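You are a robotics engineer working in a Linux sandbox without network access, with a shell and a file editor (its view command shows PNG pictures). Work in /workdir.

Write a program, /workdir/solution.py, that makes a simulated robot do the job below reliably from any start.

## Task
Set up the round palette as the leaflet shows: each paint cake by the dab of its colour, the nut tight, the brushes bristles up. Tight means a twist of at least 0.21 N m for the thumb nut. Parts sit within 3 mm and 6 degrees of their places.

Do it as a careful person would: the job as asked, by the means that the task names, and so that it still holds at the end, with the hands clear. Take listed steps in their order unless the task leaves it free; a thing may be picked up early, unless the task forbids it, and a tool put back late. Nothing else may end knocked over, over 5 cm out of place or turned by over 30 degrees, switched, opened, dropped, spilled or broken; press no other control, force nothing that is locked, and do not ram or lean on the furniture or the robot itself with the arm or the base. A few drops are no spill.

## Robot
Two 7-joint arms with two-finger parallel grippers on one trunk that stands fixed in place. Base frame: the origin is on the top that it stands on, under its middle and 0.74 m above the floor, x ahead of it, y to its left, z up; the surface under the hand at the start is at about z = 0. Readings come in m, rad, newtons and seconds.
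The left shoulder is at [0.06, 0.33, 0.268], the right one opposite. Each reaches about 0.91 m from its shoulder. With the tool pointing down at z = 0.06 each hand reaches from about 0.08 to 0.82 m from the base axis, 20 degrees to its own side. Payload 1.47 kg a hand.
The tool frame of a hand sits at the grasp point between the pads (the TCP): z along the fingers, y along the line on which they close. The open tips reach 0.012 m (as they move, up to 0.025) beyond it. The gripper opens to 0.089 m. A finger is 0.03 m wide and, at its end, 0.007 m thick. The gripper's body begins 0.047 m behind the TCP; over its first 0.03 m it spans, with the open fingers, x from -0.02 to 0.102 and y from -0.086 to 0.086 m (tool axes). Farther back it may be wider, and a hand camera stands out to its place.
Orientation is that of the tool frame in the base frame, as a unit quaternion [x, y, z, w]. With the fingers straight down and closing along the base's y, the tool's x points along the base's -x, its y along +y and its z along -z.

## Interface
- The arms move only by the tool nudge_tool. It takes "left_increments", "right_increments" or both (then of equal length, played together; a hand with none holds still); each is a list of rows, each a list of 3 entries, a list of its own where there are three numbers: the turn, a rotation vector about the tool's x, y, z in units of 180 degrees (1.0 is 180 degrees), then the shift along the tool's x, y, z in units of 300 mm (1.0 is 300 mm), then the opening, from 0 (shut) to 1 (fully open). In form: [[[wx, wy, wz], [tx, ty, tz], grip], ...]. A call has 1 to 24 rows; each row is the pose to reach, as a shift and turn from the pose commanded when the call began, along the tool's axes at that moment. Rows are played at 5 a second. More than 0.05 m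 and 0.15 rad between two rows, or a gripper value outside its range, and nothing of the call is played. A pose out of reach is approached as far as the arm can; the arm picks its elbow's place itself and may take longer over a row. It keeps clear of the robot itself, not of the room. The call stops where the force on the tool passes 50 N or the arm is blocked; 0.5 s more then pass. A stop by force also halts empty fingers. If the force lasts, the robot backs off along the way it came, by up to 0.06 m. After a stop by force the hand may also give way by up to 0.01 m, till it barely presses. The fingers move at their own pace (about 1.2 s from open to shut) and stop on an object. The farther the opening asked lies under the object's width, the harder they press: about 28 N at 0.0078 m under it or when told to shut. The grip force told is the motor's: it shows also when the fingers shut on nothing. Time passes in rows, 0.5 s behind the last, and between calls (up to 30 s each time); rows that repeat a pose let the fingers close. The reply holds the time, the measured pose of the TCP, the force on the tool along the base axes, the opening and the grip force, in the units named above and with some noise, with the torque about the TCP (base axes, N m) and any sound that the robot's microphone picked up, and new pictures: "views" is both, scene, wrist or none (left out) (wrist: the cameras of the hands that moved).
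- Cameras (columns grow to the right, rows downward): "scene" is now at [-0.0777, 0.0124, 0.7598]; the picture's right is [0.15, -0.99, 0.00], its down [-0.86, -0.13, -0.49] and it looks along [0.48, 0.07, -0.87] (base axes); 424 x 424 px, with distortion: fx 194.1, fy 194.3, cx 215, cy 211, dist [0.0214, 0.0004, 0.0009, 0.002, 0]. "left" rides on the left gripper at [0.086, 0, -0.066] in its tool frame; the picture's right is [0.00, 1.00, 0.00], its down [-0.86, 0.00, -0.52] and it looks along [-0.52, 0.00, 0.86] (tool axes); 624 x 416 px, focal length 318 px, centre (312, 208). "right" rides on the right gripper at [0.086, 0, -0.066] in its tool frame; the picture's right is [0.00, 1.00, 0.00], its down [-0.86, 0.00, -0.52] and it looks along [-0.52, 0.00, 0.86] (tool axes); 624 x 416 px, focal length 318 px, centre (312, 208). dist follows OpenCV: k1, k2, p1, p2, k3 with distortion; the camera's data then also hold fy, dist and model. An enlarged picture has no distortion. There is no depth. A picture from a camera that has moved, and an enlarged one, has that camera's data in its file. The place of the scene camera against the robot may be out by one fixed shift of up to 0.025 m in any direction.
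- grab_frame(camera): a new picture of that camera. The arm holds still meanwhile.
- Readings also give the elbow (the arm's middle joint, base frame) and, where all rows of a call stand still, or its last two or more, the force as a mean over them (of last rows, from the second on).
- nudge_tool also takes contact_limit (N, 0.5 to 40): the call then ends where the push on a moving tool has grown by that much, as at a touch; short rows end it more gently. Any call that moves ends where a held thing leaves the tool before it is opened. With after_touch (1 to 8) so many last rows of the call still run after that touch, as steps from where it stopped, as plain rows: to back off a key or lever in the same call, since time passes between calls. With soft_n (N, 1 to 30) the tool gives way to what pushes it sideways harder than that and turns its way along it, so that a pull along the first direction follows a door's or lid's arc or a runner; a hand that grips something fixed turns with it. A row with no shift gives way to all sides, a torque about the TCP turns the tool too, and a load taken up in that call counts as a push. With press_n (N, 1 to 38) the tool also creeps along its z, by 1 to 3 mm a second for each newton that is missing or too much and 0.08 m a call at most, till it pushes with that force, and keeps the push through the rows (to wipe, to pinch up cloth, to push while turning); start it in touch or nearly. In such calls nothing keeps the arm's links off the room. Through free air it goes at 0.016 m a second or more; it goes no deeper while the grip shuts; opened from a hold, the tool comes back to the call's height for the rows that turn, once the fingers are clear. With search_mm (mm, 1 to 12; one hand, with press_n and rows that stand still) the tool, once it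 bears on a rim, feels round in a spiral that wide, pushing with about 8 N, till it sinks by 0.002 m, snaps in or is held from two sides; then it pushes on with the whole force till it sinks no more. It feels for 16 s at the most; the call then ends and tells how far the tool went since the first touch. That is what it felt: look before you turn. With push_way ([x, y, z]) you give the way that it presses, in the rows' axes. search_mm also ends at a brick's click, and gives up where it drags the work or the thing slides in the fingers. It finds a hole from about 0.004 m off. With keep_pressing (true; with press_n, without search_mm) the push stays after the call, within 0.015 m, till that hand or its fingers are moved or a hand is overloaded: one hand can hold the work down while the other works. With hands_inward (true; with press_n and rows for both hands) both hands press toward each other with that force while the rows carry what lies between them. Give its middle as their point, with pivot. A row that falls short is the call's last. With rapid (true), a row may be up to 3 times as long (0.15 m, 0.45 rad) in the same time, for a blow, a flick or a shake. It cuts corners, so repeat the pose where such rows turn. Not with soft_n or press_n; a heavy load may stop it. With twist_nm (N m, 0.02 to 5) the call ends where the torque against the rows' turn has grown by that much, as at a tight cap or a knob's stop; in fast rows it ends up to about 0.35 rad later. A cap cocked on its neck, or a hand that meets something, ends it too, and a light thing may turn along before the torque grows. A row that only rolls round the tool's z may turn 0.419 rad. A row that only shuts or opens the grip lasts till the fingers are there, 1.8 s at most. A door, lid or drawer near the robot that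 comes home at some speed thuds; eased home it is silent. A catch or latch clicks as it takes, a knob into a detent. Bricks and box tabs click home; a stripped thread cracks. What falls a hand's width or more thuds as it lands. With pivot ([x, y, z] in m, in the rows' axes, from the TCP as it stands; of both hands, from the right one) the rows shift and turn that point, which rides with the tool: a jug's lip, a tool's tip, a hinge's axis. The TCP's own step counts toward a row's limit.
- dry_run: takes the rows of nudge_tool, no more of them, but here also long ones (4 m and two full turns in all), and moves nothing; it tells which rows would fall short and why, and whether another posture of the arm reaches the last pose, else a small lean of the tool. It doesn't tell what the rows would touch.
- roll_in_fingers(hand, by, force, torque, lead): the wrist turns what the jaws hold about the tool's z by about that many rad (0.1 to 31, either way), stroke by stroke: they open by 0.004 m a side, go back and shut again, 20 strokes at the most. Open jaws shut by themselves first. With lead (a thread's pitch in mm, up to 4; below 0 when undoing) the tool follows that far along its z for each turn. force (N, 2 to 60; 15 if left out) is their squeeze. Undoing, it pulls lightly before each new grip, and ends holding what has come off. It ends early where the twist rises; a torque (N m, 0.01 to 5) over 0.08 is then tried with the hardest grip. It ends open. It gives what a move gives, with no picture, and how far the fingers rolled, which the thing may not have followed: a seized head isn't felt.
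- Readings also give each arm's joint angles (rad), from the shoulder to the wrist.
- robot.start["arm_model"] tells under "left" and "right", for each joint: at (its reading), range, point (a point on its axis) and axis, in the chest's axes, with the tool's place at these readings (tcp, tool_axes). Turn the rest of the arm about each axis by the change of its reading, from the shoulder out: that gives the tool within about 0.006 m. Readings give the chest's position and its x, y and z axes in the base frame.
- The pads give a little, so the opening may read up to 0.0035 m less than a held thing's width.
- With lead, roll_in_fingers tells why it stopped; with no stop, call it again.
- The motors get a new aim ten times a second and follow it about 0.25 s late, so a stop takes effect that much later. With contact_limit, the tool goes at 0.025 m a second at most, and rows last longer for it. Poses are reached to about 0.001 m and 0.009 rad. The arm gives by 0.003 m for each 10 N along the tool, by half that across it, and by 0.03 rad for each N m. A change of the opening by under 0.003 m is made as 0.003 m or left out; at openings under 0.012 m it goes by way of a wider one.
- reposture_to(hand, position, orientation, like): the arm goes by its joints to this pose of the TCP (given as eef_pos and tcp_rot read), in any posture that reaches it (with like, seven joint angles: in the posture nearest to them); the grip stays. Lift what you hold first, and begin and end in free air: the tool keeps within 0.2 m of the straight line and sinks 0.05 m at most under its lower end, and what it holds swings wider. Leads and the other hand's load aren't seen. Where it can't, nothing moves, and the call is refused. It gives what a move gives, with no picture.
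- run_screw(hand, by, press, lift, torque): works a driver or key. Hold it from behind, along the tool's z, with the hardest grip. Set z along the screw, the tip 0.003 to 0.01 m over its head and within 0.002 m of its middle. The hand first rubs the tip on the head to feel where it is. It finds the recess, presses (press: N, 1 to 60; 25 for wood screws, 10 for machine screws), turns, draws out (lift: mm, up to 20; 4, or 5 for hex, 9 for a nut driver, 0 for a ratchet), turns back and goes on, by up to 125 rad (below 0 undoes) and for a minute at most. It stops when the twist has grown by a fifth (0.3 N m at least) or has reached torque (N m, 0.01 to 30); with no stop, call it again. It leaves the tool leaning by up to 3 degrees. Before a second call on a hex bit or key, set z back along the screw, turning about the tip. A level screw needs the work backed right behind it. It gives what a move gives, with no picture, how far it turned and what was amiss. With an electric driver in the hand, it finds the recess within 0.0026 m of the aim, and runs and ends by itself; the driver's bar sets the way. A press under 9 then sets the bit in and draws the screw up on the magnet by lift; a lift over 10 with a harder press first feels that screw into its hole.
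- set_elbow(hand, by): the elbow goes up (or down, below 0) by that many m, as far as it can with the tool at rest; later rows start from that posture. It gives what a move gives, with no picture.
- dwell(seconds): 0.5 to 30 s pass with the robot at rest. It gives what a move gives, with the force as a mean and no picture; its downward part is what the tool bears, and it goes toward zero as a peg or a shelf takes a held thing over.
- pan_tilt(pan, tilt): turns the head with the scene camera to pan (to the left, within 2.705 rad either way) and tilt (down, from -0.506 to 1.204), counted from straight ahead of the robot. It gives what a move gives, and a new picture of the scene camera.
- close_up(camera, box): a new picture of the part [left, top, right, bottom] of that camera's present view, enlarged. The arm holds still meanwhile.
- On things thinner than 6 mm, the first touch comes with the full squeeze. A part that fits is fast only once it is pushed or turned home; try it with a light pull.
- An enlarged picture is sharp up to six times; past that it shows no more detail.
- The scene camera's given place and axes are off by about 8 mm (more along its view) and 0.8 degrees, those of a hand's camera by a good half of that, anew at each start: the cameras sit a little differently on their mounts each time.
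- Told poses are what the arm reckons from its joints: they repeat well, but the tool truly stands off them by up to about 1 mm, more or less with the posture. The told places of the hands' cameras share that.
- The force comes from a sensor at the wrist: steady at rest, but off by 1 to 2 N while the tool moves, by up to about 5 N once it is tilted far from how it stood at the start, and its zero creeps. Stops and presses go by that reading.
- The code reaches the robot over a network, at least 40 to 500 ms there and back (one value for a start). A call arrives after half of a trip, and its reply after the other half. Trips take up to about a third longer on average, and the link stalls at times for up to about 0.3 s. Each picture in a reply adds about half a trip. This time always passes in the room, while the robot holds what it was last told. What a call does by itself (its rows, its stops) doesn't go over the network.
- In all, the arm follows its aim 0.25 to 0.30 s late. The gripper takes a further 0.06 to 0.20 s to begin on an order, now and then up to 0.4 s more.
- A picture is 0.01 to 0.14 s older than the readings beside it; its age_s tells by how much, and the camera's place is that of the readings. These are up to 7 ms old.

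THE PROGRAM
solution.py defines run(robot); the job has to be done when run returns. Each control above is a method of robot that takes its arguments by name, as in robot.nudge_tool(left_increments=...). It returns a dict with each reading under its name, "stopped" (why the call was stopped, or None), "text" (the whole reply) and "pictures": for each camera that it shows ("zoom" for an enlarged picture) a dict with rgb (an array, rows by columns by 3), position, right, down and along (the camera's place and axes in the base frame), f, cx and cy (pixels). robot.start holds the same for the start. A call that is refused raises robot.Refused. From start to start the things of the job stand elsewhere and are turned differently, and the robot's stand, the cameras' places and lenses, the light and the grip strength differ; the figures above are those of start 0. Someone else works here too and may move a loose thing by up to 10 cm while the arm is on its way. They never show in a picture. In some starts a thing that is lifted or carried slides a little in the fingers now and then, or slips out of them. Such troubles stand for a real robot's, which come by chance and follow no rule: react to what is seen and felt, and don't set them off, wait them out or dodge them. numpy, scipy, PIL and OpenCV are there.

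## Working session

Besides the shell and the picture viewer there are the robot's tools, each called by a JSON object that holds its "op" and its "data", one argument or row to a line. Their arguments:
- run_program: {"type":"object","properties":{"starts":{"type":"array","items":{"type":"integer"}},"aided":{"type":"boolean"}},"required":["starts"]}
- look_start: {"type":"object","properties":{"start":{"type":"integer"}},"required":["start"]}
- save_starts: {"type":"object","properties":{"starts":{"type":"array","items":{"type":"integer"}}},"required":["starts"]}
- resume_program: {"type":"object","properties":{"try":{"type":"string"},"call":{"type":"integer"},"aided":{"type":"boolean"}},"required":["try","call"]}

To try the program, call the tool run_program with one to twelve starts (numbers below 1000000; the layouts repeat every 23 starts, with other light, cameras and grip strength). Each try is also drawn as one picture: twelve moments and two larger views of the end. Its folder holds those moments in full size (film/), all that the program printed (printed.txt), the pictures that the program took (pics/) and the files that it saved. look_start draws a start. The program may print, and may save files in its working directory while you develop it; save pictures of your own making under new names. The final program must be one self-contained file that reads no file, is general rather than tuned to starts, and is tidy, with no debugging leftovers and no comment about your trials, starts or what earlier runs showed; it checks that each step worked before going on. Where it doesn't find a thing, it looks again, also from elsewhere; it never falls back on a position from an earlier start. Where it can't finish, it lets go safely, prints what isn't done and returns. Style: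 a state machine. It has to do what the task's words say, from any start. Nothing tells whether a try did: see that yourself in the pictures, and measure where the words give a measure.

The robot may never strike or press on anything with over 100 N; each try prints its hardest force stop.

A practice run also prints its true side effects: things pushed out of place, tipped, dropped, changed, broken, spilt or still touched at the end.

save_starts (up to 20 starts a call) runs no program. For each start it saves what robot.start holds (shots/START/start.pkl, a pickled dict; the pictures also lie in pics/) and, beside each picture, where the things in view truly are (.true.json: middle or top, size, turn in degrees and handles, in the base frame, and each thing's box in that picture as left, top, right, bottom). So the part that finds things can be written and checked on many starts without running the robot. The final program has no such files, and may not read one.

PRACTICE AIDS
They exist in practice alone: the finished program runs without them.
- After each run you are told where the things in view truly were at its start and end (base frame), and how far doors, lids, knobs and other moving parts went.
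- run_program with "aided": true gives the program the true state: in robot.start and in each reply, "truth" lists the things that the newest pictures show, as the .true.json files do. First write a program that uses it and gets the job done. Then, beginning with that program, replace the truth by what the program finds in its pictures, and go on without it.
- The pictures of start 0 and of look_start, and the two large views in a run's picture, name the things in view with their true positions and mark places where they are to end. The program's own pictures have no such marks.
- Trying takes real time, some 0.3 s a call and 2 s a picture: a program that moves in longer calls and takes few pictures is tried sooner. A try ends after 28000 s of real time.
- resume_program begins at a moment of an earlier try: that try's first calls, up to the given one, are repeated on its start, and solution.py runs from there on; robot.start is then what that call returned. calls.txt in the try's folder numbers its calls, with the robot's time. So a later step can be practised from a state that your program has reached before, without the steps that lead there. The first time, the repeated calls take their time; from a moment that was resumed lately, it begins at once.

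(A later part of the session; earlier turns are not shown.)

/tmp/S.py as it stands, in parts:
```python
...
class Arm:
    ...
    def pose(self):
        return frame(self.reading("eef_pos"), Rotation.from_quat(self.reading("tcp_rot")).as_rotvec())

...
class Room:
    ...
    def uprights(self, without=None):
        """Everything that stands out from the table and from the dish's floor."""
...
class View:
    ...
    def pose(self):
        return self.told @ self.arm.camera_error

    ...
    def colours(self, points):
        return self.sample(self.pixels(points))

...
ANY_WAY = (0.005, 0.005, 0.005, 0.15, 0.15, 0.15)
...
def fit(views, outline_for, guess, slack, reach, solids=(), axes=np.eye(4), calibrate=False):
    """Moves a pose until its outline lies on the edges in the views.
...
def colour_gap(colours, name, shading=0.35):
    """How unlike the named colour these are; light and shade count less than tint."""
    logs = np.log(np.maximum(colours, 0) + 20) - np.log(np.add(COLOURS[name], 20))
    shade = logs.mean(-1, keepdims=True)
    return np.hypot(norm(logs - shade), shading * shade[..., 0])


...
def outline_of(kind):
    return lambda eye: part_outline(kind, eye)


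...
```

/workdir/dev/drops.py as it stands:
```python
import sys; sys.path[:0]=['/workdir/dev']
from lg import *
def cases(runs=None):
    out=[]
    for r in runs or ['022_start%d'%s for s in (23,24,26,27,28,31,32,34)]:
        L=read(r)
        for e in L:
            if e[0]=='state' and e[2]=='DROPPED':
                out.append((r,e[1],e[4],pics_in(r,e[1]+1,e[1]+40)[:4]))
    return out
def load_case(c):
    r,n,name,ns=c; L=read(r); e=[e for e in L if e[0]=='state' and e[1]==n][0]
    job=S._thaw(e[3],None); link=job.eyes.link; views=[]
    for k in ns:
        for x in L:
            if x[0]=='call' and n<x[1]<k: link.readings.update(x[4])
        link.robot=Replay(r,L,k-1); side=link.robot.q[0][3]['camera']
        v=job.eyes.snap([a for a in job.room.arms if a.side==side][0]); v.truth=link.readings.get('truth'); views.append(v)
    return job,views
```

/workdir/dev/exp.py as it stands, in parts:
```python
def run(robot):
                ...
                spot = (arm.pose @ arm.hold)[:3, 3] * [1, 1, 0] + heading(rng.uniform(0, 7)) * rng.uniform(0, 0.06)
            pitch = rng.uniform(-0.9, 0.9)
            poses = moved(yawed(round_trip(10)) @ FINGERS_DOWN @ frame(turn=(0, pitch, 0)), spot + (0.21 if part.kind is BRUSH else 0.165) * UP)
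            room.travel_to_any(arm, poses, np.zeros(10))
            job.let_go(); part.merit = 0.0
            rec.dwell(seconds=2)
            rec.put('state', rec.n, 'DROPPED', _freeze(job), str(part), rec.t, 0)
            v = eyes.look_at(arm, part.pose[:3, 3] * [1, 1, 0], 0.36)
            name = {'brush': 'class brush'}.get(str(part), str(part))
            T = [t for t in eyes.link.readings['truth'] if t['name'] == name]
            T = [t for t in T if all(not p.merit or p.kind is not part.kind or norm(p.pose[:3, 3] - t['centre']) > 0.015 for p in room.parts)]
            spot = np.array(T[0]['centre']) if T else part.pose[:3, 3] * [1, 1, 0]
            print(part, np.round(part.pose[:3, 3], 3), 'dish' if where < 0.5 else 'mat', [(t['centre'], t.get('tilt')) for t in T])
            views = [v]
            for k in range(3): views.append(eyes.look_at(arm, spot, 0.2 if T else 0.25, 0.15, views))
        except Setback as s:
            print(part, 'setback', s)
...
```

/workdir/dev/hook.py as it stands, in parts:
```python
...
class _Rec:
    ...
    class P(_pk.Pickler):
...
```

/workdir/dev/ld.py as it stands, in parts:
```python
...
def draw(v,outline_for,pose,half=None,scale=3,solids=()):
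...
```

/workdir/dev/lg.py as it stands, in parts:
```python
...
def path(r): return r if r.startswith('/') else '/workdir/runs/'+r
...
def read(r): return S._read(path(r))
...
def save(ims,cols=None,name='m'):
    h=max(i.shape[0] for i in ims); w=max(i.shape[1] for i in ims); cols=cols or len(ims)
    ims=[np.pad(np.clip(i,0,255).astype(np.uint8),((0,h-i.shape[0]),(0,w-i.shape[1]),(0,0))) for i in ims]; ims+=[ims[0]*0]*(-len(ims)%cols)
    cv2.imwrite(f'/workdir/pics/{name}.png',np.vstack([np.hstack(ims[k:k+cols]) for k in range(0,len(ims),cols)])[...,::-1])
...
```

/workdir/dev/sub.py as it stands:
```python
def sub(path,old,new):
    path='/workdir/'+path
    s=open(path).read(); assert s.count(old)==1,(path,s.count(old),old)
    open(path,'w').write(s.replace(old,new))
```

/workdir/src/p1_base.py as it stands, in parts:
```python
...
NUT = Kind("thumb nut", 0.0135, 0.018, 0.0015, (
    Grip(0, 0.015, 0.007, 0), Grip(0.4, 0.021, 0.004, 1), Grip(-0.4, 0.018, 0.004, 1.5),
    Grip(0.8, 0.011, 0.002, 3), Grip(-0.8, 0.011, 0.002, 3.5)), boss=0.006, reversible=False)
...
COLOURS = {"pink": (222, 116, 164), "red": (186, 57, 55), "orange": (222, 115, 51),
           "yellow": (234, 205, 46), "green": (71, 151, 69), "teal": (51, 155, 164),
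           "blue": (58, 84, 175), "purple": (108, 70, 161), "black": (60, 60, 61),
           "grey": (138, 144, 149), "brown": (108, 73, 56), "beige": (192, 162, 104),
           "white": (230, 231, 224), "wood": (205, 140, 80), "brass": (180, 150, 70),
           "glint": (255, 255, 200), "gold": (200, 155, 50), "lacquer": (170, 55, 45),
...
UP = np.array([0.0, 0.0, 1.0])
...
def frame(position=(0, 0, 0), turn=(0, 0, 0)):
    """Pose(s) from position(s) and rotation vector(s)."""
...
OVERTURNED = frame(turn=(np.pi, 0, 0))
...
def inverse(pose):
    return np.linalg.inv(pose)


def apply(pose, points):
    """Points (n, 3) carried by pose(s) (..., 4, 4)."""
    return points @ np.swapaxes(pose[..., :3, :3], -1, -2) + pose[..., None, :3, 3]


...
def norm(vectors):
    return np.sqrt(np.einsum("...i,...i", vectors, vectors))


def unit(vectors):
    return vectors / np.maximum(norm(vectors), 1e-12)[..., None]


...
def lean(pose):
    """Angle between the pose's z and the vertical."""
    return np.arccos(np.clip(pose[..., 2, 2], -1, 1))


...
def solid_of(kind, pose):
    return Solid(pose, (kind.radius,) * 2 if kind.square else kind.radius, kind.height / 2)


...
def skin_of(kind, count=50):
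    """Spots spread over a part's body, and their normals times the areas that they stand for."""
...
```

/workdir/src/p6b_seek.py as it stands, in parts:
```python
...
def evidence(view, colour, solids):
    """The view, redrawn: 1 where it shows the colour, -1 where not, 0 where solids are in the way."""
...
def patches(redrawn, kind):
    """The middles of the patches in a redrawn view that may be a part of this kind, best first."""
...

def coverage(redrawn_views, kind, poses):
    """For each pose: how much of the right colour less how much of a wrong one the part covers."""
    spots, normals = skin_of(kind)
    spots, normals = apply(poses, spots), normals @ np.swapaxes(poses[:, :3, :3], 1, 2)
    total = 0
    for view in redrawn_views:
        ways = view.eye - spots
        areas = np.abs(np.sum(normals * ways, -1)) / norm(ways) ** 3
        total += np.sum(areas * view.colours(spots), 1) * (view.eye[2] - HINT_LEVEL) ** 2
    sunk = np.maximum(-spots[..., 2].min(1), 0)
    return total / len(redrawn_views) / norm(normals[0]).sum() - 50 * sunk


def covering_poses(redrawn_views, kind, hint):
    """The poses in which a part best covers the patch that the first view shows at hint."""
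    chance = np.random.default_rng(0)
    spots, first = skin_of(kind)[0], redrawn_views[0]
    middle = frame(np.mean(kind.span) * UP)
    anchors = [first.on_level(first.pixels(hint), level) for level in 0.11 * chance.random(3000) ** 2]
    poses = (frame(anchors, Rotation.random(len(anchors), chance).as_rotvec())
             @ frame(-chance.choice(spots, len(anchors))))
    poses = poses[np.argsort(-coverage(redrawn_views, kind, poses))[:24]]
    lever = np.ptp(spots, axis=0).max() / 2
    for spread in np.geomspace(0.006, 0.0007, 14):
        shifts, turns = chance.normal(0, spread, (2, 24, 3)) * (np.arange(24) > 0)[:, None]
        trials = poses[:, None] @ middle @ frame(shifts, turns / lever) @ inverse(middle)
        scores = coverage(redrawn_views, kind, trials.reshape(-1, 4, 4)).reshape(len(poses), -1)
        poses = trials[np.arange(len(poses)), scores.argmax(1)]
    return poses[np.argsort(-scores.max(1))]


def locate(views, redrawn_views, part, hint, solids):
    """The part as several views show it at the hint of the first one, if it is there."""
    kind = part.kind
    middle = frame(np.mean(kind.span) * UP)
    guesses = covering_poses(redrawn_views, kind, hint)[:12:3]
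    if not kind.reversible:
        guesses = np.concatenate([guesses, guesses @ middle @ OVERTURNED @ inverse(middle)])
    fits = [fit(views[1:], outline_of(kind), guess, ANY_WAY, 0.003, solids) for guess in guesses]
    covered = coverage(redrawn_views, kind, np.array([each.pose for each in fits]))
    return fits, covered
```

View /workdir/pics/m.png

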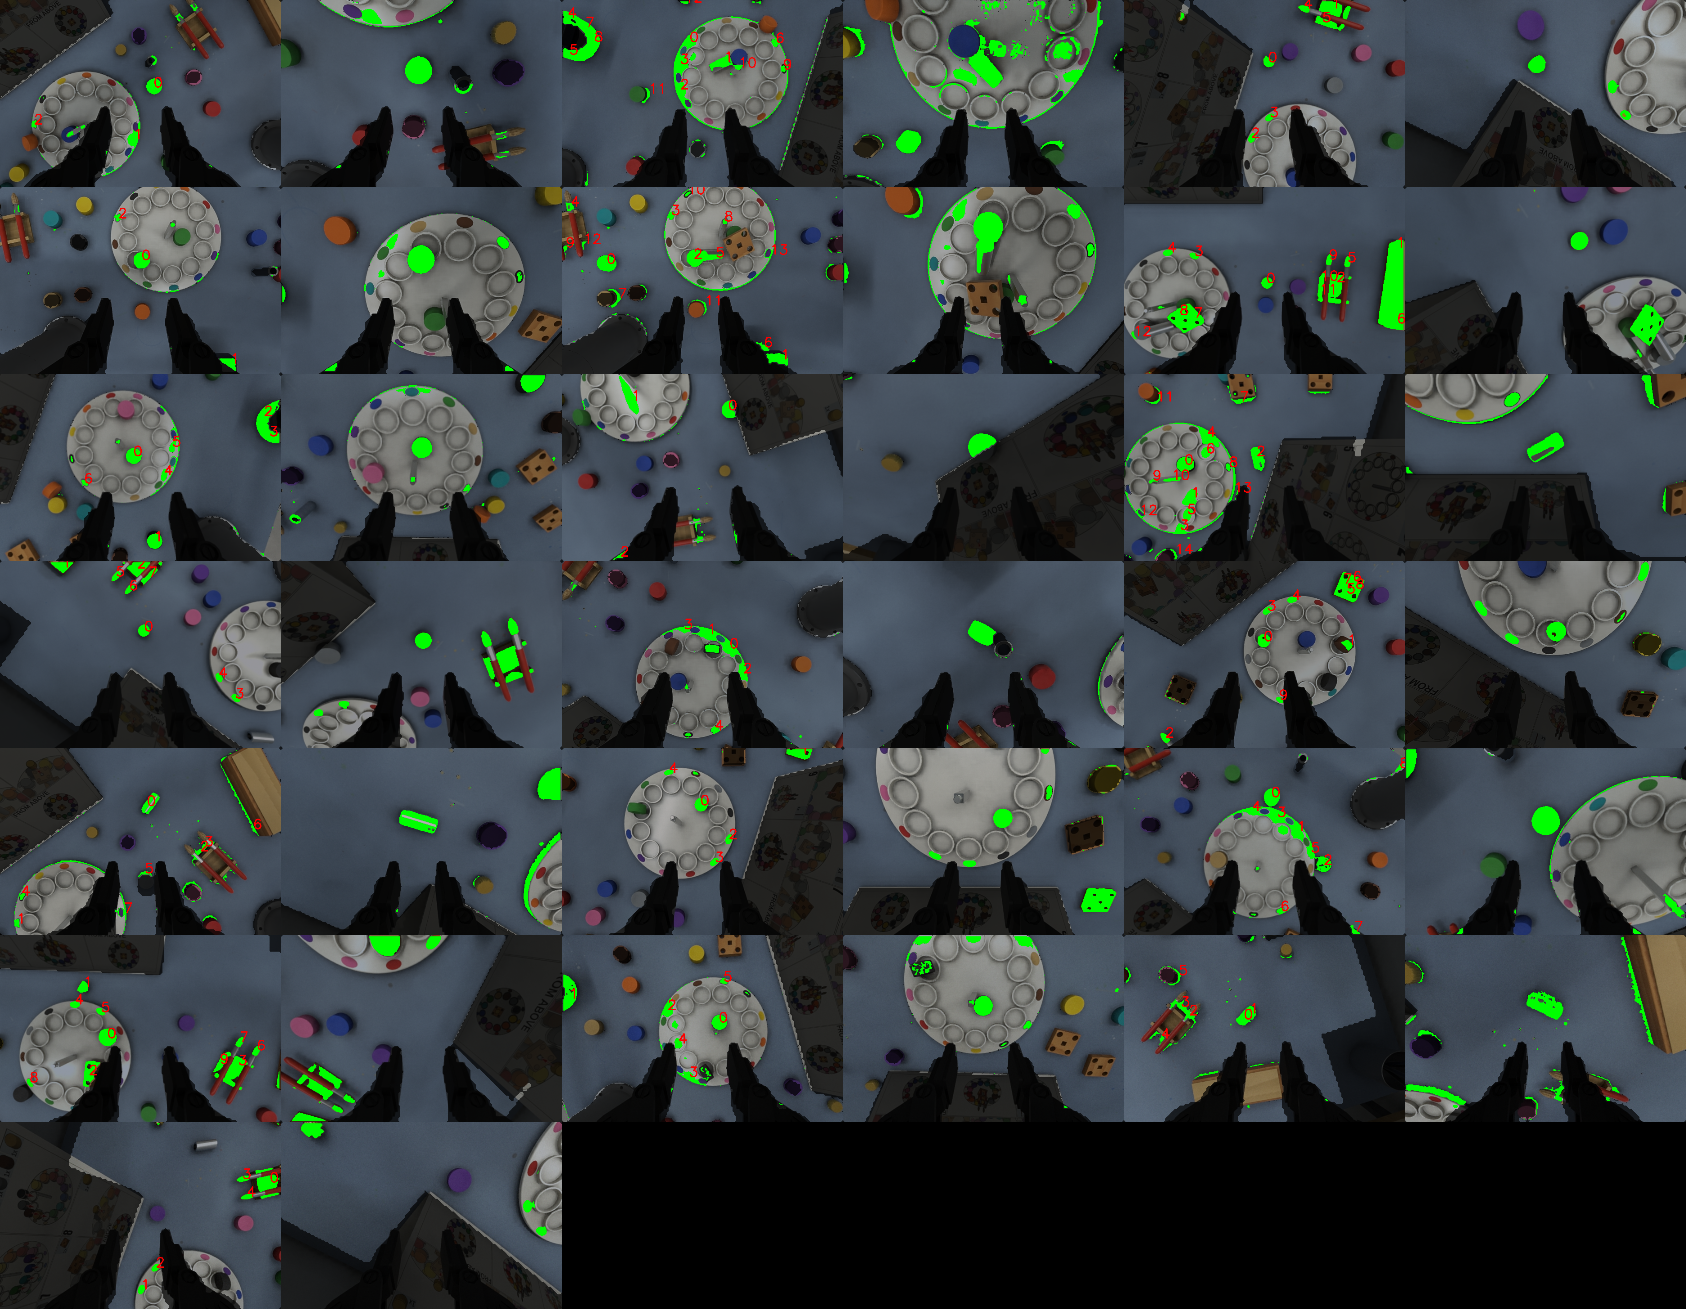

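```bash
cd /workdir; python3 - <<'E'
import sys,re; sys.path[:0]=['/workdir/dev']
p='src/p6b_seek.py'; s=open(p).read()
s=s[:s.index('def locate(')]+'''def locate(views, redrawn_views, part, hint, solids):
    """The likeliest pose of a part at the patch that the first of the views shows at hint."""
    kind = part.kind
    middle = frame(np.mean(kind.span) * UP)
    guesses = covering_poses(redrawn_views, kind, hint)[:12:3]
    if not kind.reversible:
        guesses = np.concatenate([guesses, guesses @ middle @ OVERTURNED @ inverse(middle)])
    fits = [fit(views, outline_of(kind), guess, ANY_WAY, 0.003, solids) for guess in guesses]
    covered = coverage(redrawn_views, kind, np.array([each.pose for each in fits]))
    best = np.argmax([each.support for each in fits] + 0.5 * covered)
    return fits[best], covered[best], [(round(f.support,2),round(c,2)) for f,c in zip(fits,covered)]
'''
open(p,'w').write(s)
E
cat > /tmp/t3.py <<'E'
import sys,time; sys.path[:0]=['dev']
from drops import *
from multiprocessing import Pool
C=cases(); sel=sys.argv[1]
def work(c):
    job,vs=load_case(c); room=job.room; part=job.part
    if part.kind is S.SLEEVE: part.colour='steel'
    solids=room.fixtures+[S.solid_of(p.kind,p.pose) for p in room.parts if p.merit and S.colour_gap(S.COLOURS[p.colour],part.colour)<0.5]
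    name={'brush':'class brush'}.get(c[2],c[2])
    T=[t for v in vs for t in v.truth if name==t['name'] and all(not p.merit or p.kind is not part.kind or S.norm(p.pose[:3,3]-t['centre'])>0.015 for p in room.parts)]
    E=[S.evidence(v,part.colour,solids) for v in vs]
    t0=time.time(); H=[h for h in S.patches(E[0],part.kind) if cv2.pointPolygonTest(room.mat,h[:2].tolist(),True)>-0.01][:6]
    R=[S.locate(vs[:1],E[:1],part,h,room.uprights()) for h in H]
    out=f"{c[0][-2:]} {c[1]} {c[2][:8]:8} hints "+' '.join(f"{f.support:.2f}/{cv:.2f}"+('*' if any(S.norm(f.pose[:2,3]-t['centre'][:2])<0.02 for t in T) else '') for f,cv,_ in R)+f" {time.time()-t0:.1f}s"
    if not R: return out,[]
    k=np.argmax([f.support+0.5*cv for f,cv,_ in R])
    f,cv,alls=S.locate(vs,E,part,H[k],room.uprights())
    tilt=np.degrees(S.lean(f.pose))
    out+=f"\n      -> {k} sup {f.support:.2f} shown {f.shown:.2f} cov {cv:.2f} tilt {tilt:.0f} z {f.pose[2,3]:.3f}"
    if T:
        t=min(T,key=lambda t:S.norm(f.pose[:3,3]-t['centre'])); out+=f" | err {np.round(1000*(f.pose[:3,3]-t['centre']))} tilt {t['tilt']}"
    return out,[cv2.resize(draw(v,S.outline_of(part.kind),f.pose,None,3),(200,200)) for v in vs[:2]]
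cs=[c for c in C if any(s in c[2] for s in sel.split(',')) and not(sel=='brush' and c[2]!='brush')]
ims=[]
with Pool(2) as P:
    for o,i in P.imap(work,cs): print(o); ims+=i
save(ims,8)
E
OMP_NUM_THREADS=1 OPENBLAS_NUM_THREADS=1 python3 /tmp/t3.py cake
```

```text
23 66 orange p hints 0.98/0.38* 0.3s
      -> 0 sup 0.99 shown 1.00 cov 0.45 tilt 30 z 0.017 | err [ 1. -2.  0.] tilt 31
23 86 blue pai hints 1.00/0.40* 0.3s
      -> 0 sup 1.00 shown 1.00 cov 0.41 tilt 0 z 0.022 | err [ 1. -2. -0.] tilt 0
23 110 beige pa hints 1.00/0.33* 0.91/0.62 0.00/-0.01 0.7s
      -> 1 sup 0.59 shown 0.95 cov 0.19 tilt 138 z 0.019 | err [ 33. 155.   9.] tilt 180
23 130 black pa hints 0.98/0.39* 0.30/0.49 0.6s
      -> 0 sup 0.95 shown 1.00 cov 0.38 tilt 1 z 0.011 | err [1. 0. 1.] tilt 180
23 149 grey pai hints 1.00/0.48* 0.71/0.25 0.39/-0.07 0.8s
      -> 0 sup 0.93 shown 1.00 cov 0.47 tilt 2 z 0.011 | err [-0.  1.  1.] tilt 0
24 68 orange p hints 0.98/0.38* 0.3s
      -> 0 sup 0.97 shown 1.00 cov 0.41 tilt 179 z 0.010 | err [-0. -0. -0.] tilt 180
24 90 green pa hints 1.00/0.43* 0.48/-0.43 0.6s
      -> 0 sup 1.00 shown 1.00 cov 0.40 tilt 0 z 0.022 | err [ 1. -1.  0.] tilt 0
24 115 grey pai hints 0.96/0.49* 0.62/0.09 0.45/-0.09 0.8s
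      -> 0 sup 0.93 shown 1.00 cov 0.52 tilt 178 z 0.030 | err [ 1. -1.  1.] tilt 0
24 137 black pa hints 1.00/0.36* 0.80/0.06 0.94/0.09 1.00/0.04 0.54/-0.10 1.3s
      -> 0 sup 1.00 shown 1.00 cov 0.38 tilt 180 z 0.010 | err [ 1. -0. -0.] tilt 180
26 66 orange p hints 1.00/0.25* 0.3s
      -> 0 sup 1.00 shown 0.98 cov 0.29 tilt 90 z 0.020 | err [-0. -0.  1.] tilt 90
26 97 pink pai hints 1.00/0.51* 0.3s
      -> 0 sup 0.93 shown 1.00 cov 0.55 tilt 179 z 0.029 | err [-1. -0.  0.] tilt 0
26 119 black pa hints 1.00/0.23* 0.60/-0.12 0.44/-0.07 0.8s
      -> 0 sup 1.00 shown 1.00 cov 0.32 tilt 180 z 0.011 | err [-0. -1.  1.] tilt 0
26 141 grey pai hints 0.98/0.44* 0.72/0.27 0.39/0.27 0.41/0.29 0.50/-0.01 0.64/0.02 1.6s
      -> 0 sup 0.92 shown 1.00 cov 0.46 tilt 1 z 0.022 | err [-0. -1.  0.] tilt 0
27 66 yellow p hints 0.81/0.27* 0.3s
      -> 0 sup 0.86 shown 1.00 cov 0.17 tilt 174 z 0.010 | err [-1. -0.  0.] tilt 0
27 87 purple p hints 0.92/0.42* 0.3s
      -> 0 sup 0.83 shown 1.00 cov 0.34 tilt 177 z 0.009 | err [-1.  1. -1.] tilt 180
27 107 green pa hints 0.93/0.41* 0.3s
      -> 0 sup 0.82 shown 1.00 cov 0.30 tilt 161 z 0.016 | err [-0.  1. -0.] tilt 160
27 128 black pa hints 1.00/0.44* 0.47/0.05 1.00/0.03 0.8s
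      -> 0 sup 0.83 shown 1.00 cov 0.37 tilt 179 z 0.021 | err [-0.  0. -1.] tilt 180
27 149 grey pai hints 0.81/0.32* 0.12/0.19 1.00/0.03 0.8s
      -> 2 sup 1.00 shown 0.30 cov 0.01 tilt 80 z 0.033 | err [-359. -249.   16.] tilt 31
28 69 brown pa hints 0.91/0.31* 0.71/0.17 0.47/-0.13 0.9s
      -> 0 sup 0.93 shown 1.00 cov 0.35 tilt 90 z 0.030 | err [ 0. -1. -1.] tilt 90
28 89 blue pai hints 1.00/0.41* 0.3s
      -> 0 sup 1.00 shown 1.00 cov 0.41 tilt 179 z 0.022 | err [1. 0. 0.] tilt 0
28 112 green pa hints 1.00/0.45* 0.50/-0.12 0.5s
      -> 0 sup 0.94 shown 1.00 cov 0.43 tilt 2 z 0.011 | err [1. 0. 1.] tilt 0
28 134 black pa hints 0.95/0.38* 1.00/0.04 0.5s
      -> 0 sup 0.97 shown 1.00 cov 0.40 tilt 90 z 0.030 | err [ 1.  0. -1.] tilt 90
28 154 grey pai hints 0.76/0.38 0.78/0.40 0.83/0.20 0.67/0.40 0.43/-0.04 1.3s
      -> 1 sup 0.72 shown 1.00 cov 0.09 tilt 104 z 0.078 | err [144. 197.  59.] tilt 90
31 78 beige pa hints 0.95/0.38* 0.76/0.42 0.50/-0.10 0.67/-0.17 1.1s
      -> 0 sup 0.91 shown 1.00 cov 0.30 tilt 178 z 0.011 | err [-0.  0.  1.] tilt 180
31 97 green pa hints 0.97/0.31* 0.3s
      -> 0 sup 0.98 shown 1.00 cov 0.34 tilt 90 z 0.033 | err [-1. -0.  2.] tilt 90
31 116 black pa hints 1.00/0.38* 0.62/-0.09 0.67/-0.12 0.8s
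      -> 0 sup 1.00 shown 1.00 cov 0.37 tilt 180 z 0.011 | err [-0. -1.  1.] tilt 180
32 65 red pain hints 0.00/-0.00 0.2s
      -> 0 sup 0.00 shown 0.00 cov -0.00 tilt 52 z 0.022 | err [228. 412.  12.] tilt 0
32 87 blue pai hints 0.94/0.42* 0.3s
      -> 0 sup 0.99 shown 1.00 cov 0.44 tilt 0 z 0.010 | err [-0.  0.  0.] tilt 0
32 109 beige pa hints 0.97/0.46* 0.83/0.09 0.5s
      -> 0 sup 0.82 shown 1.00 cov 0.50 tilt 169 z 0.025 | err [-1.  0.  3.] tilt 0
32 131 black pa hints 0.90/0.43* 0.23/0.24 0.59/-0.07 1.00/0.03 1.1s
      -> 0 sup 0.91 shown 1.00 cov 0.38 tilt 1 z 0.010 | err [ 0. -0.  0.] tilt 0
32 150 grey pai hints 0.78/0.46* 0.74/0.34 0.76/0.23 0.69/0.40 0.71/0.10 0.64/0.20 1.6s
      -> 0 sup 0.78 shown 1.00 cov 0.36 tilt 177 z 0.009 | err [ 0. -1. -1.] tilt 180
34 314 beige pa hints 0.93/0.37* 0.96/0.11 0.55/-0.23 0.8s
      -> 0 sup 0.89 shown 1.00 cov 0.41 tilt 177 z 0.010 | err [ 2. -0.  0.] tilt 0
34 334 green pa hints 0.93/0.36* 0.3s
      -> 0 sup 0.96 shown 1.00 cov 0.31 tilt 1 z 0.009 | err [ 1.  0. -1.] tilt 180
34 354 blue pai hints 1.00/0.39* 0.3s
      -> 0 sup 0.95 shown 1.00 cov 0.37 tilt 179 z 0.009 | err [ 1. -0. -1.] tilt 180
34 374 black pa hints 0.93/0.31* 0.56/0.09 1.00/0.03 0.8s
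      -> 0 sup 0.94 shown 1.00 cov 0.35 tilt 90 z 0.032 | err [1. 0. 1.] tilt 90
34 394 grey pai hints 0.98/0.43* 0.64/0.21 0.74/0.21 0.59/0.08 0.59/0.05 0.48/-0.12 1.6s
      -> 0 sup 0.95 shown 1.00 cov 0.36 tilt 2 z 0.021 | err [ 1. -0. -1.] tilt 180
```

```bash
cd /workdir; python3 - <<'E'
import sys,re; sys.path[:0]=['/workdir/dev']
p='src/p6b_seek.py'; s=open(p).read()
a=s.index('def coverage('); b=s.index('def covering_poses')
s=s[:a]+'''def coverage(redrawn_views, kind, poses):
    """For each pose, in mean silhouettes: the area of right colour that the part covers, less
    that of wrong colour; and the whole area that it covers."""
    spots, normals = skin_of(kind)
    shares = normals * 2 / norm(normals).sum() / len(redrawn_views)
    spots, shares = apply(poses, spots), shares @ np.swapaxes(poses[:, :3, :3], 1, 2)
    right, whole = -100 * np.maximum(-spots[..., 2].min(1), 0), 0
    for view in redrawn_views:
        areas = np.abs(np.sum(shares * unit(view.eye - spots), -1))
        right, whole = right + np.sum(areas * view.colours(spots), 1), whole + areas.sum(1)
    return right, whole


'''+s[b:]
s=s.replace('np.argsort(-coverage(redrawn_views, kind, poses))','np.argsort(-coverage(redrawn_views, kind, poses)[0])').replace('trials.reshape(-1, 4, 4)).reshape','trials.reshape(-1, 4, 4))[0].reshape')
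s=s[:s.index('    covered = coverage(')]+'''    filled = np.divide(*coverage(redrawn_views, kind, np.array([each.pose for each in fits])))
    merits = np.array([each.support + kind.mirror for each in fits]) * np.clip(filled / 0.7, 0, 1)
    best = merits.argmax()
    return fits[best], merits[best], [(round(f.support,2),round(c,2)) for f,c in zip(fits,filled)]
'''
open(p,'w').write(s)
E
sed -i 's/k=np.argmax(\[f.support+0.5\*cv for f,cv,_ in R\])/k=np.argmax([cv for f,cv,_ in R])/; s/out+=f"\\n      -> {k} sup/out+=f"\\n      -> {k} {np.array(alls).tolist() if not part.kind.reversible else ""} sup/' /tmp/t3.py
OMP_NUM_THREADS=1 OPENBLAS_NUM_THREADS=1 python3 /tmp/t3.py plate,sleeve,nut
```

```text
23 169 brush pl hints 1.00/1.00* 0.60/0.44 0.32/0.14 0.9s
      -> 0  sup 0.89 shown 1.00 cov 0.89 tilt 180 z 0.008 | err [-1.  0.  1.] tilt 0
23 193 spacer s hints 0.51/0.66 0.75/0.80* 0.52/0.57 0.53/0.68 0.35/0.50 0.19/0.34 1.6s
      -> 1  sup 0.81 shown 1.00 cov 0.96 tilt 87 z 0.023 | err [ 0. -1. -0.] tilt 90
23 214 thumb nu hints 0.76/0.76 0.51/0.51 0.61/0.44 0.58/0.35 0.55/0.49 0.90/0.90 2.2s
      -> 5 [[0.56, -0.19], [0.56, -0.3], [0.55, 0.02], [0.55, -0.26], [0.57, -0.28], [0.54, 0.16], [0.57, -0.19], [0.5, -0.36]] sup 0.54 shown 0.96 cov 0.13 tilt 51 z 0.010
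23 277 brush pl hints 0.51/0.51 1.00/0.76* 0.40/0.30 0.9s
      -> 1  sup 0.88 shown 1.00 cov 0.88 tilt 180 z 0.007 | err [-1.  0.  0.] tilt 0
24 158 brush pl hints 0.99/0.99* 0.3s
      -> 0  sup 0.97 shown 1.00 cov 0.97 tilt 27 z 0.035 | err [ 1. -1.  1.] tilt 153
24 180 spacer s hints 0.35/0.50 0.55/0.60 0.58/0.73 0.41/0.00 0.68/0.10 0.56/0.71 1.6s
      -> 2  sup 0.40 shown 1.00 cov 0.55 tilt 82 z 0.026 | err [-6. 34. -9.] tilt 125
24 204 thumb nu hints 1.00/1.00 0.22/0.22 0.34/0.34 0.59/0.31 0.62/0.25 0.65/0.50 2.1s
      -> 0 [[0.94, 0.94], [0.95, 0.93], [0.94, 0.93], [0.94, 0.93], [0.94, 0.93], [0.93, 0.94], [0.94, 0.94], [0.93, 0.94]] sup 0.95 shown 1.00 cov 0.95 tilt 179 z 0.009
24 267 brush pl hints 0.91/0.91* 0.94/0.94* 0.80/0.10 0.55/0.07 1.1s
      -> 1  sup 0.95 shown 1.00 cov 0.95 tilt 164 z 0.034 | err [ 1. -0. -0.] tilt 164
26 164 brush pl hints 0.87/0.87* 0.62/0.46 0.6s
      -> 0  sup 0.83 shown 1.00 cov 0.80 tilt 1 z 0.007 | err [-1.  1. -0.] tilt 180
26 223 brush pl hints 0.62/0.62* 0.28/0.00 0.56/0.15 0.8s
      -> 0  sup 0.47 shown 1.00 cov 0.47 tilt 1 z 0.021 | err [ -0.  -1. -11.] tilt 29
27 171 brush pl hints 0.89/0.89* 0.55/0.30 0.6s
      -> 0  sup 0.75 shown 1.00 cov 0.75 tilt 15 z 0.018 | err [-1. -1.  0.] tilt 164
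27 191 spacer s hints 0.32/0.47 0.23/0.27 0.67/0.82* 0.12/0.25 0.47/0.62 0.20/0.28 1.7s
      -> 2  sup 0.71 shown 1.00 cov 0.86 tilt 89 z 0.011 | err [-0. -0.  0.] tilt 90
27 211 thumb nu hints 1.00/1.00 0.00/0.00 0.48/0.37 0.54/0.32 0.64/0.37 0.46/0.28 2.1s
      -> 0 [[0.45, 0.9], [0.48, 0.9], [0.4, 0.88], [0.77, 0.9], [0.84, 0.9], [0.92, 0.91], [0.76, 0.9], [0.44, 0.9]] sup 0.92 shown 1.00 cov 0.92 tilt 6 z 0.010
27 271 brush pl hints 0.51/0.51 0.84/0.84 0.91/0.91 0.9s
      -> 2  sup 0.91 shown 1.00 cov 0.91 tilt 178 z 0.008
28 175 brush pl hints 1.00/1.00* 0.58/0.42 0.50/0.24 0.9s
      -> 0  sup 0.97 shown 1.00 cov 0.92 tilt 1 z 0.006 | err [ 1.  0. -1.] tilt 0
28 203 thumb nu hints 0.95/0.95 0.55/0.40 0.59/0.58 0.72/0.48 0.70/0.44 0.45/0.45 2.3s
      -> 0 [[0.68, 0.89], [0.88, 0.89], [0.74, 0.89], [0.88, 0.89], [0.81, 0.89], [0.91, 0.88], [0.66, 0.88], [0.9, 0.88]] sup 0.91 shown 1.00 cov 0.91 tilt 28 z 0.023
28 267 brush pl hints 1.00/0.99* 0.54/0.30 0.72/0.19 0.9s
      -> 0  sup 1.00 shown 1.00 cov 0.30 tilt 178 z 0.011 | err [ 1. -1.  4.] tilt 0
31 137 brush pl hints 0.96/0.95* 0.3s
      -> 0  sup 0.96 shown 1.00 cov 0.96 tilt 1 z 0.009 | err [-0. -0.  2.] tilt 180
31 160 spacer s hints 0.63/0.73* 0.00/0.00 0.41/0.08 0.43/0.11 0.30/0.00 0.67/0.12 1.7s
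      -> 0  sup 0.86 shown 1.00 cov 0.88 tilt 89 z 0.010 | err [ 1. -0. -1.] tilt 90
31 179 thumb nu hints 0.89/0.89 0.54/0.45 0.79/0.57 0.69/0.45 0.62/0.22 2.0s
      -> 0 [[0.9, 0.95], [0.68, 0.94], [0.9, 0.95], [0.88, 0.95], [0.89, 0.95], [0.72, 0.94], [0.88, 0.95], [0.91, 0.95]] sup 0.91 shown 1.00 cov 0.91 tilt 156 z 0.027
32 171 brush pl hints 0.91/0.91* 0.32/0.00 0.58/0.33 0.9s
      -> 0  sup 0.95 shown 1.00 cov 0.95 tilt 180 z 0.026 | err [-1. -0.  0.] tilt 0
32 199 thumb nu hints 0.31/0.31 0.69/0.69 0.50/0.50 0.41/0.41 0.68/0.36 0.68/0.45 2.3s
      -> 1 [[0.48, 0.48], [0.47, 0.53], [0.64, 0.24], [0.66, 0.21], [0.61, 0.52], [0.62, 0.52], [0.6, 0.32], [0.51, 0.57]] sup 0.62 shown 1.00 cov 0.46 tilt 31 z 0.013
32 242 brush pl hints 0.53/0.53 0.89/0.89* 0.34/0.11 0.9s
      -> 1  sup 0.95 shown 1.00 cov 0.06 tilt 3 z 0.006 | err [-0. -1. -1.] tilt 0
34 416 brush pl hints 0.92/0.92* 0.69/0.13 0.7s
      -> 0  sup 0.97 shown 1.00 cov 0.97 tilt 1 z 0.008 | err [1. 0. 1.] tilt 0
34 441 spacer s hints 0.70/0.85* 0.78/0.93* 0.63/0.42 0.54/0.37 0.27/0.00 0.36/0.12 1.8s
      -> 1  sup 0.80 shown 1.00 cov 0.95 tilt 89 z 0.010 | err [ 1.  0. -1.] tilt 90
34 461 thumb nu hints 0.61/0.61 0.59/0.38 0.80/0.69 0.55/0.35 0.74/0.55 1.9s
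      -> 2 [[0.5, -0.03], [0.37, 0.38], [0.49, 0.33], [0.51, -0.15], [0.5, -0.0], [0.38, 0.31], [0.5, 0.09], [0.45, 0.38]] sup 0.45 shown 1.00 cov 0.25 tilt 130 z 0.016
34 488 brush pl hints 1.00/1.00* 0.94/0.94* 0.61/0.48 0.46/0.25 1.2s
      -> 0  sup 0.90 shown 0.84 cov 0.18 tilt 3 z 0.006 | err [ 2.  1. -1.] tilt 0
```

View /workdir/pics/m.png

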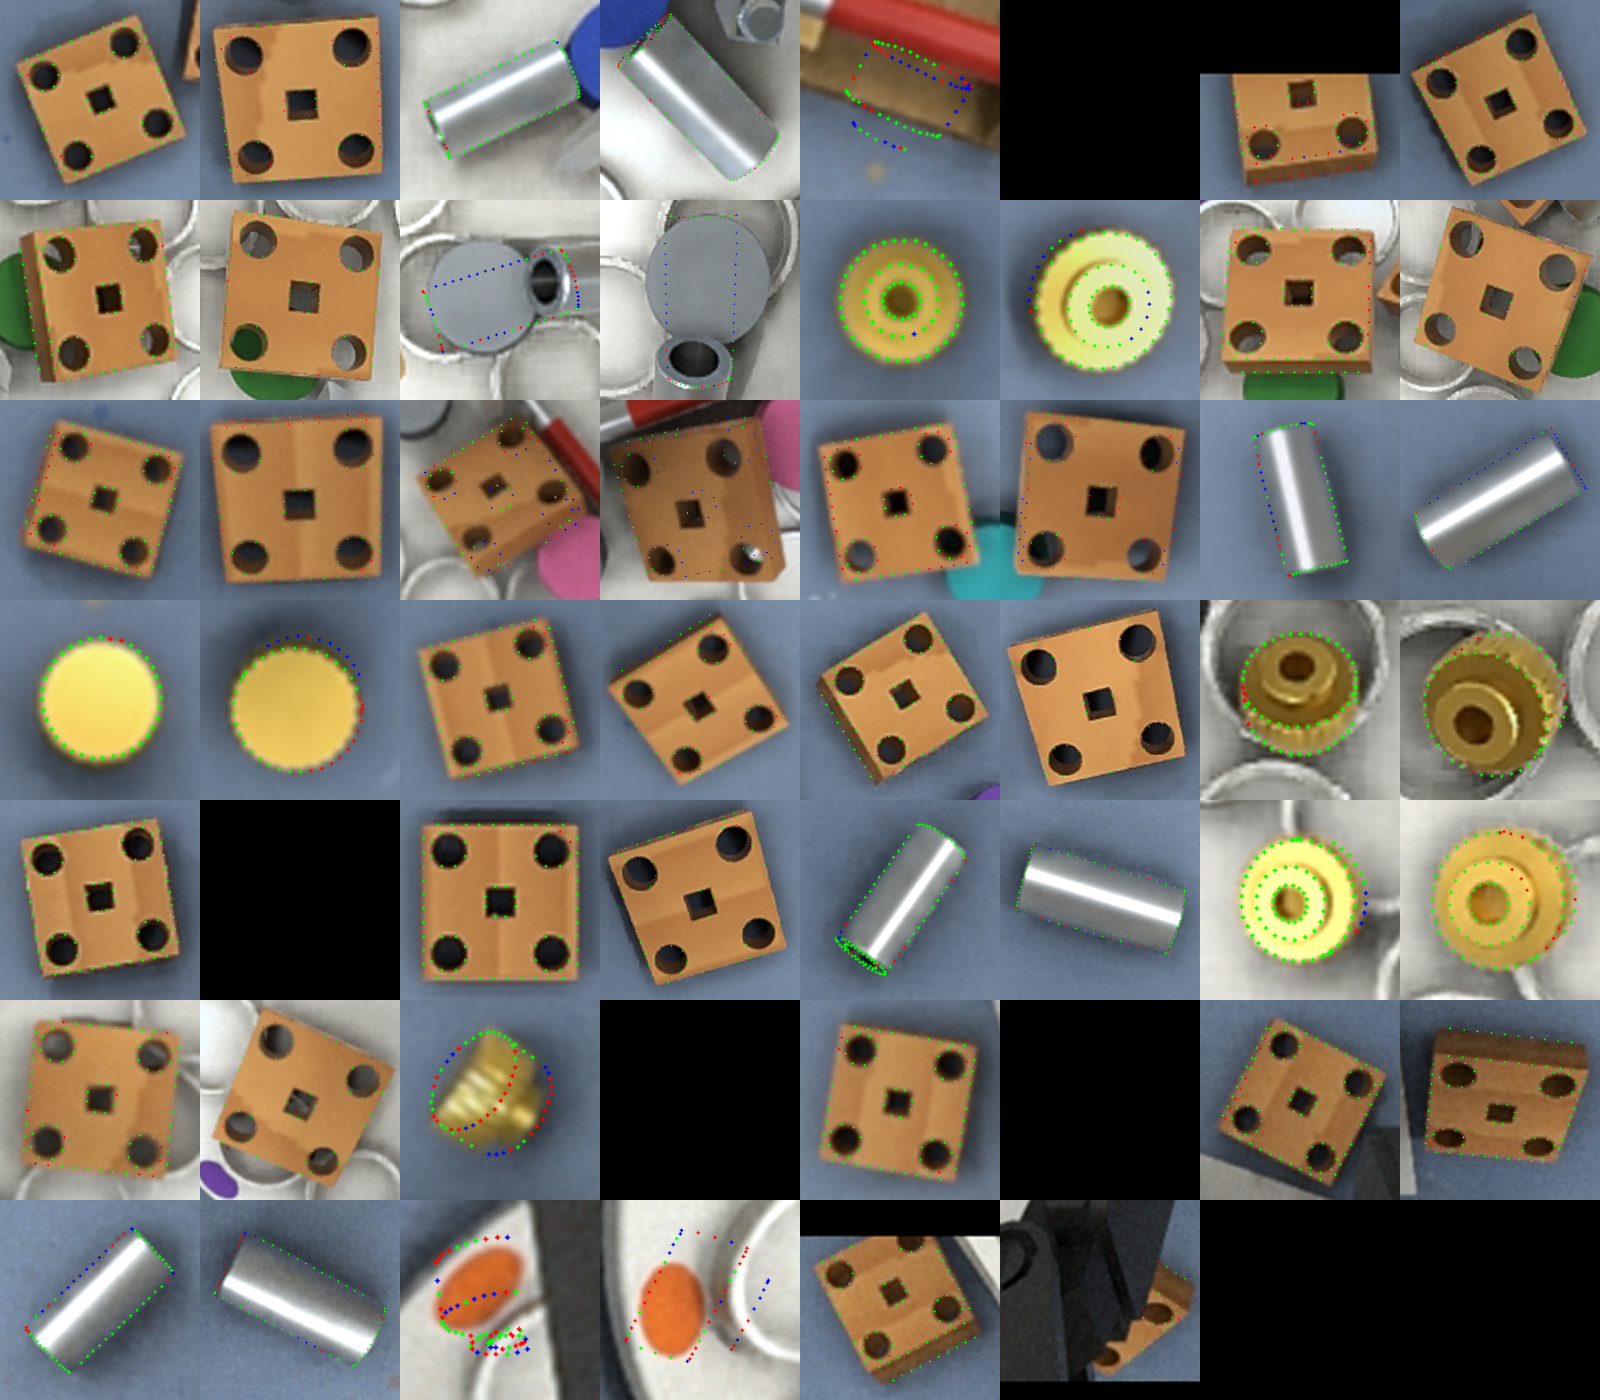

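```bash
cd /workdir; python3 - <<'E'
import sys; sys.path[:0]=['/workdir/dev']
from sub import sub
sub('src/p6b_seek.py','[:12:3]','[:16:2]')
sub('src/p6b_seek.py','''    best = merits.argmax()
''','''    best = np.argmax(merits - 0.1 * (kind is NUT) * np.array([each.pose[2, 2] for each in fits]))
''')
E
sed -i 's/{np.array(alls).tolist() if not part.kind.reversible else ""}/{np.round(np.array(alls)[:,0]*100).astype(int) if not part.kind.reversible else ""}/' /tmp/t3.py
sed -i 's/,(200,200)) for v in vs\[:2\]/,(260,260)) for v in vs[:3]/; s/save(ims,8)/save(ims,6)/' /tmp/t3.py
OMP_NUM_THREADS=1 OPENBLAS_NUM_THREADS=1 python3 /tmp/t3.py brush
```

```text
23 234 brush    hints 0.97/0.97 0.99/0.99 1.00/0.29 1.6s
      -> 1 [73 96 95 73 96 72 82 74 96 75 70 95 73 94 70 79] sup 0.96 shown 1.00 cov 0.91 tilt 92 z 0.023
23 257 brush    hints 0.94/0.83 0.94/0.82 1.1s
      -> 0 [93 94 72 91 72 93 78 77 73 73 95 72 96 74 70 75] sup 0.94 shown 1.00 cov 0.94 tilt 92 z 0.007
24 224 brush    hints 0.91/0.71 0.90/0.71 0.96/0.39 1.5s
      -> 1 [93 78 75 92 56 39 46 42 77 73 76 73 46 39 42 43] sup 0.92 shown 1.00 cov 0.63 tilt 89 z 0.006
24 247 brush    hints 0.98/0.66 0.5s
      -> 0 [88 75 75 88 61 55 64 48 74 89 88 73 79 69 63 48] sup 0.88 shown 1.00 cov 0.87 tilt 101 z 0.019
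26 201 brush    hints 1.00/0.98* 0.98/0.97* 1.00/1.00* 1.6s
      -> 2 [73 73 89 89 71 87 73 71 89 88 71 73 89 72 90 73] sup 0.90 shown 1.00 cov 0.90 tilt 96 z 0.024 | err [-1.  1.  1.] tilt 94
27 231 brush    hints 0.88/0.13 0.5s
      -> 0 [60 58 77 64 66 73 56 24 89 90 66 88 46 48 71 36] sup 0.90 shown 0.96 cov 0.38 tilt 94 z 0.007
27 251 brush    hints 0.94/0.94 0.96/0.96 0.96/0.87 0.96/0.84 2.0s
      -> 1 [91 91 91 92 91 78 73 74 69 70 72 72 73 57 78 92] sup 0.92 shown 1.00 cov 0.92 tilt 97 z 0.013
28 224 brush    hints 0.96/0.78 0.88/0.81 1.0s
      -> 1 [81 67 81 62 79 78 58 51 75 81 80 82 74 72 69 53] sup 0.81 shown 1.00 cov 0.25 tilt 91 z 0.006
28 247 brush    hints 0.94/0.91 0.95/0.90 0.85/0.01 1.6s
      -> 0 [93 75 71 93 85 75 75 72 75 94 85 75 75 87 91 85] sup 0.94 shown 1.00 cov 0.94 tilt 93 z 0.014
31 203 brush    hints 0.90/0.90 0.91/0.91 1.1s
      -> 1 [68 89 90 90 90 53 54 40 90 67 68 68 68 70 69 49] sup 0.90 shown 1.00 cov 0.90 tilt 90 z 0.019
32 219 brush    hints 0.94/0.89* 0.94/0.89* 1.1s
      -> 1 [73 72 73 73 68 72 70 91 92 92 91 91 91 91 91 67] sup 0.92 shown 1.00 cov 0.92 tilt 89 z 0.025 | err [0. 0. 0.] tilt 90
```

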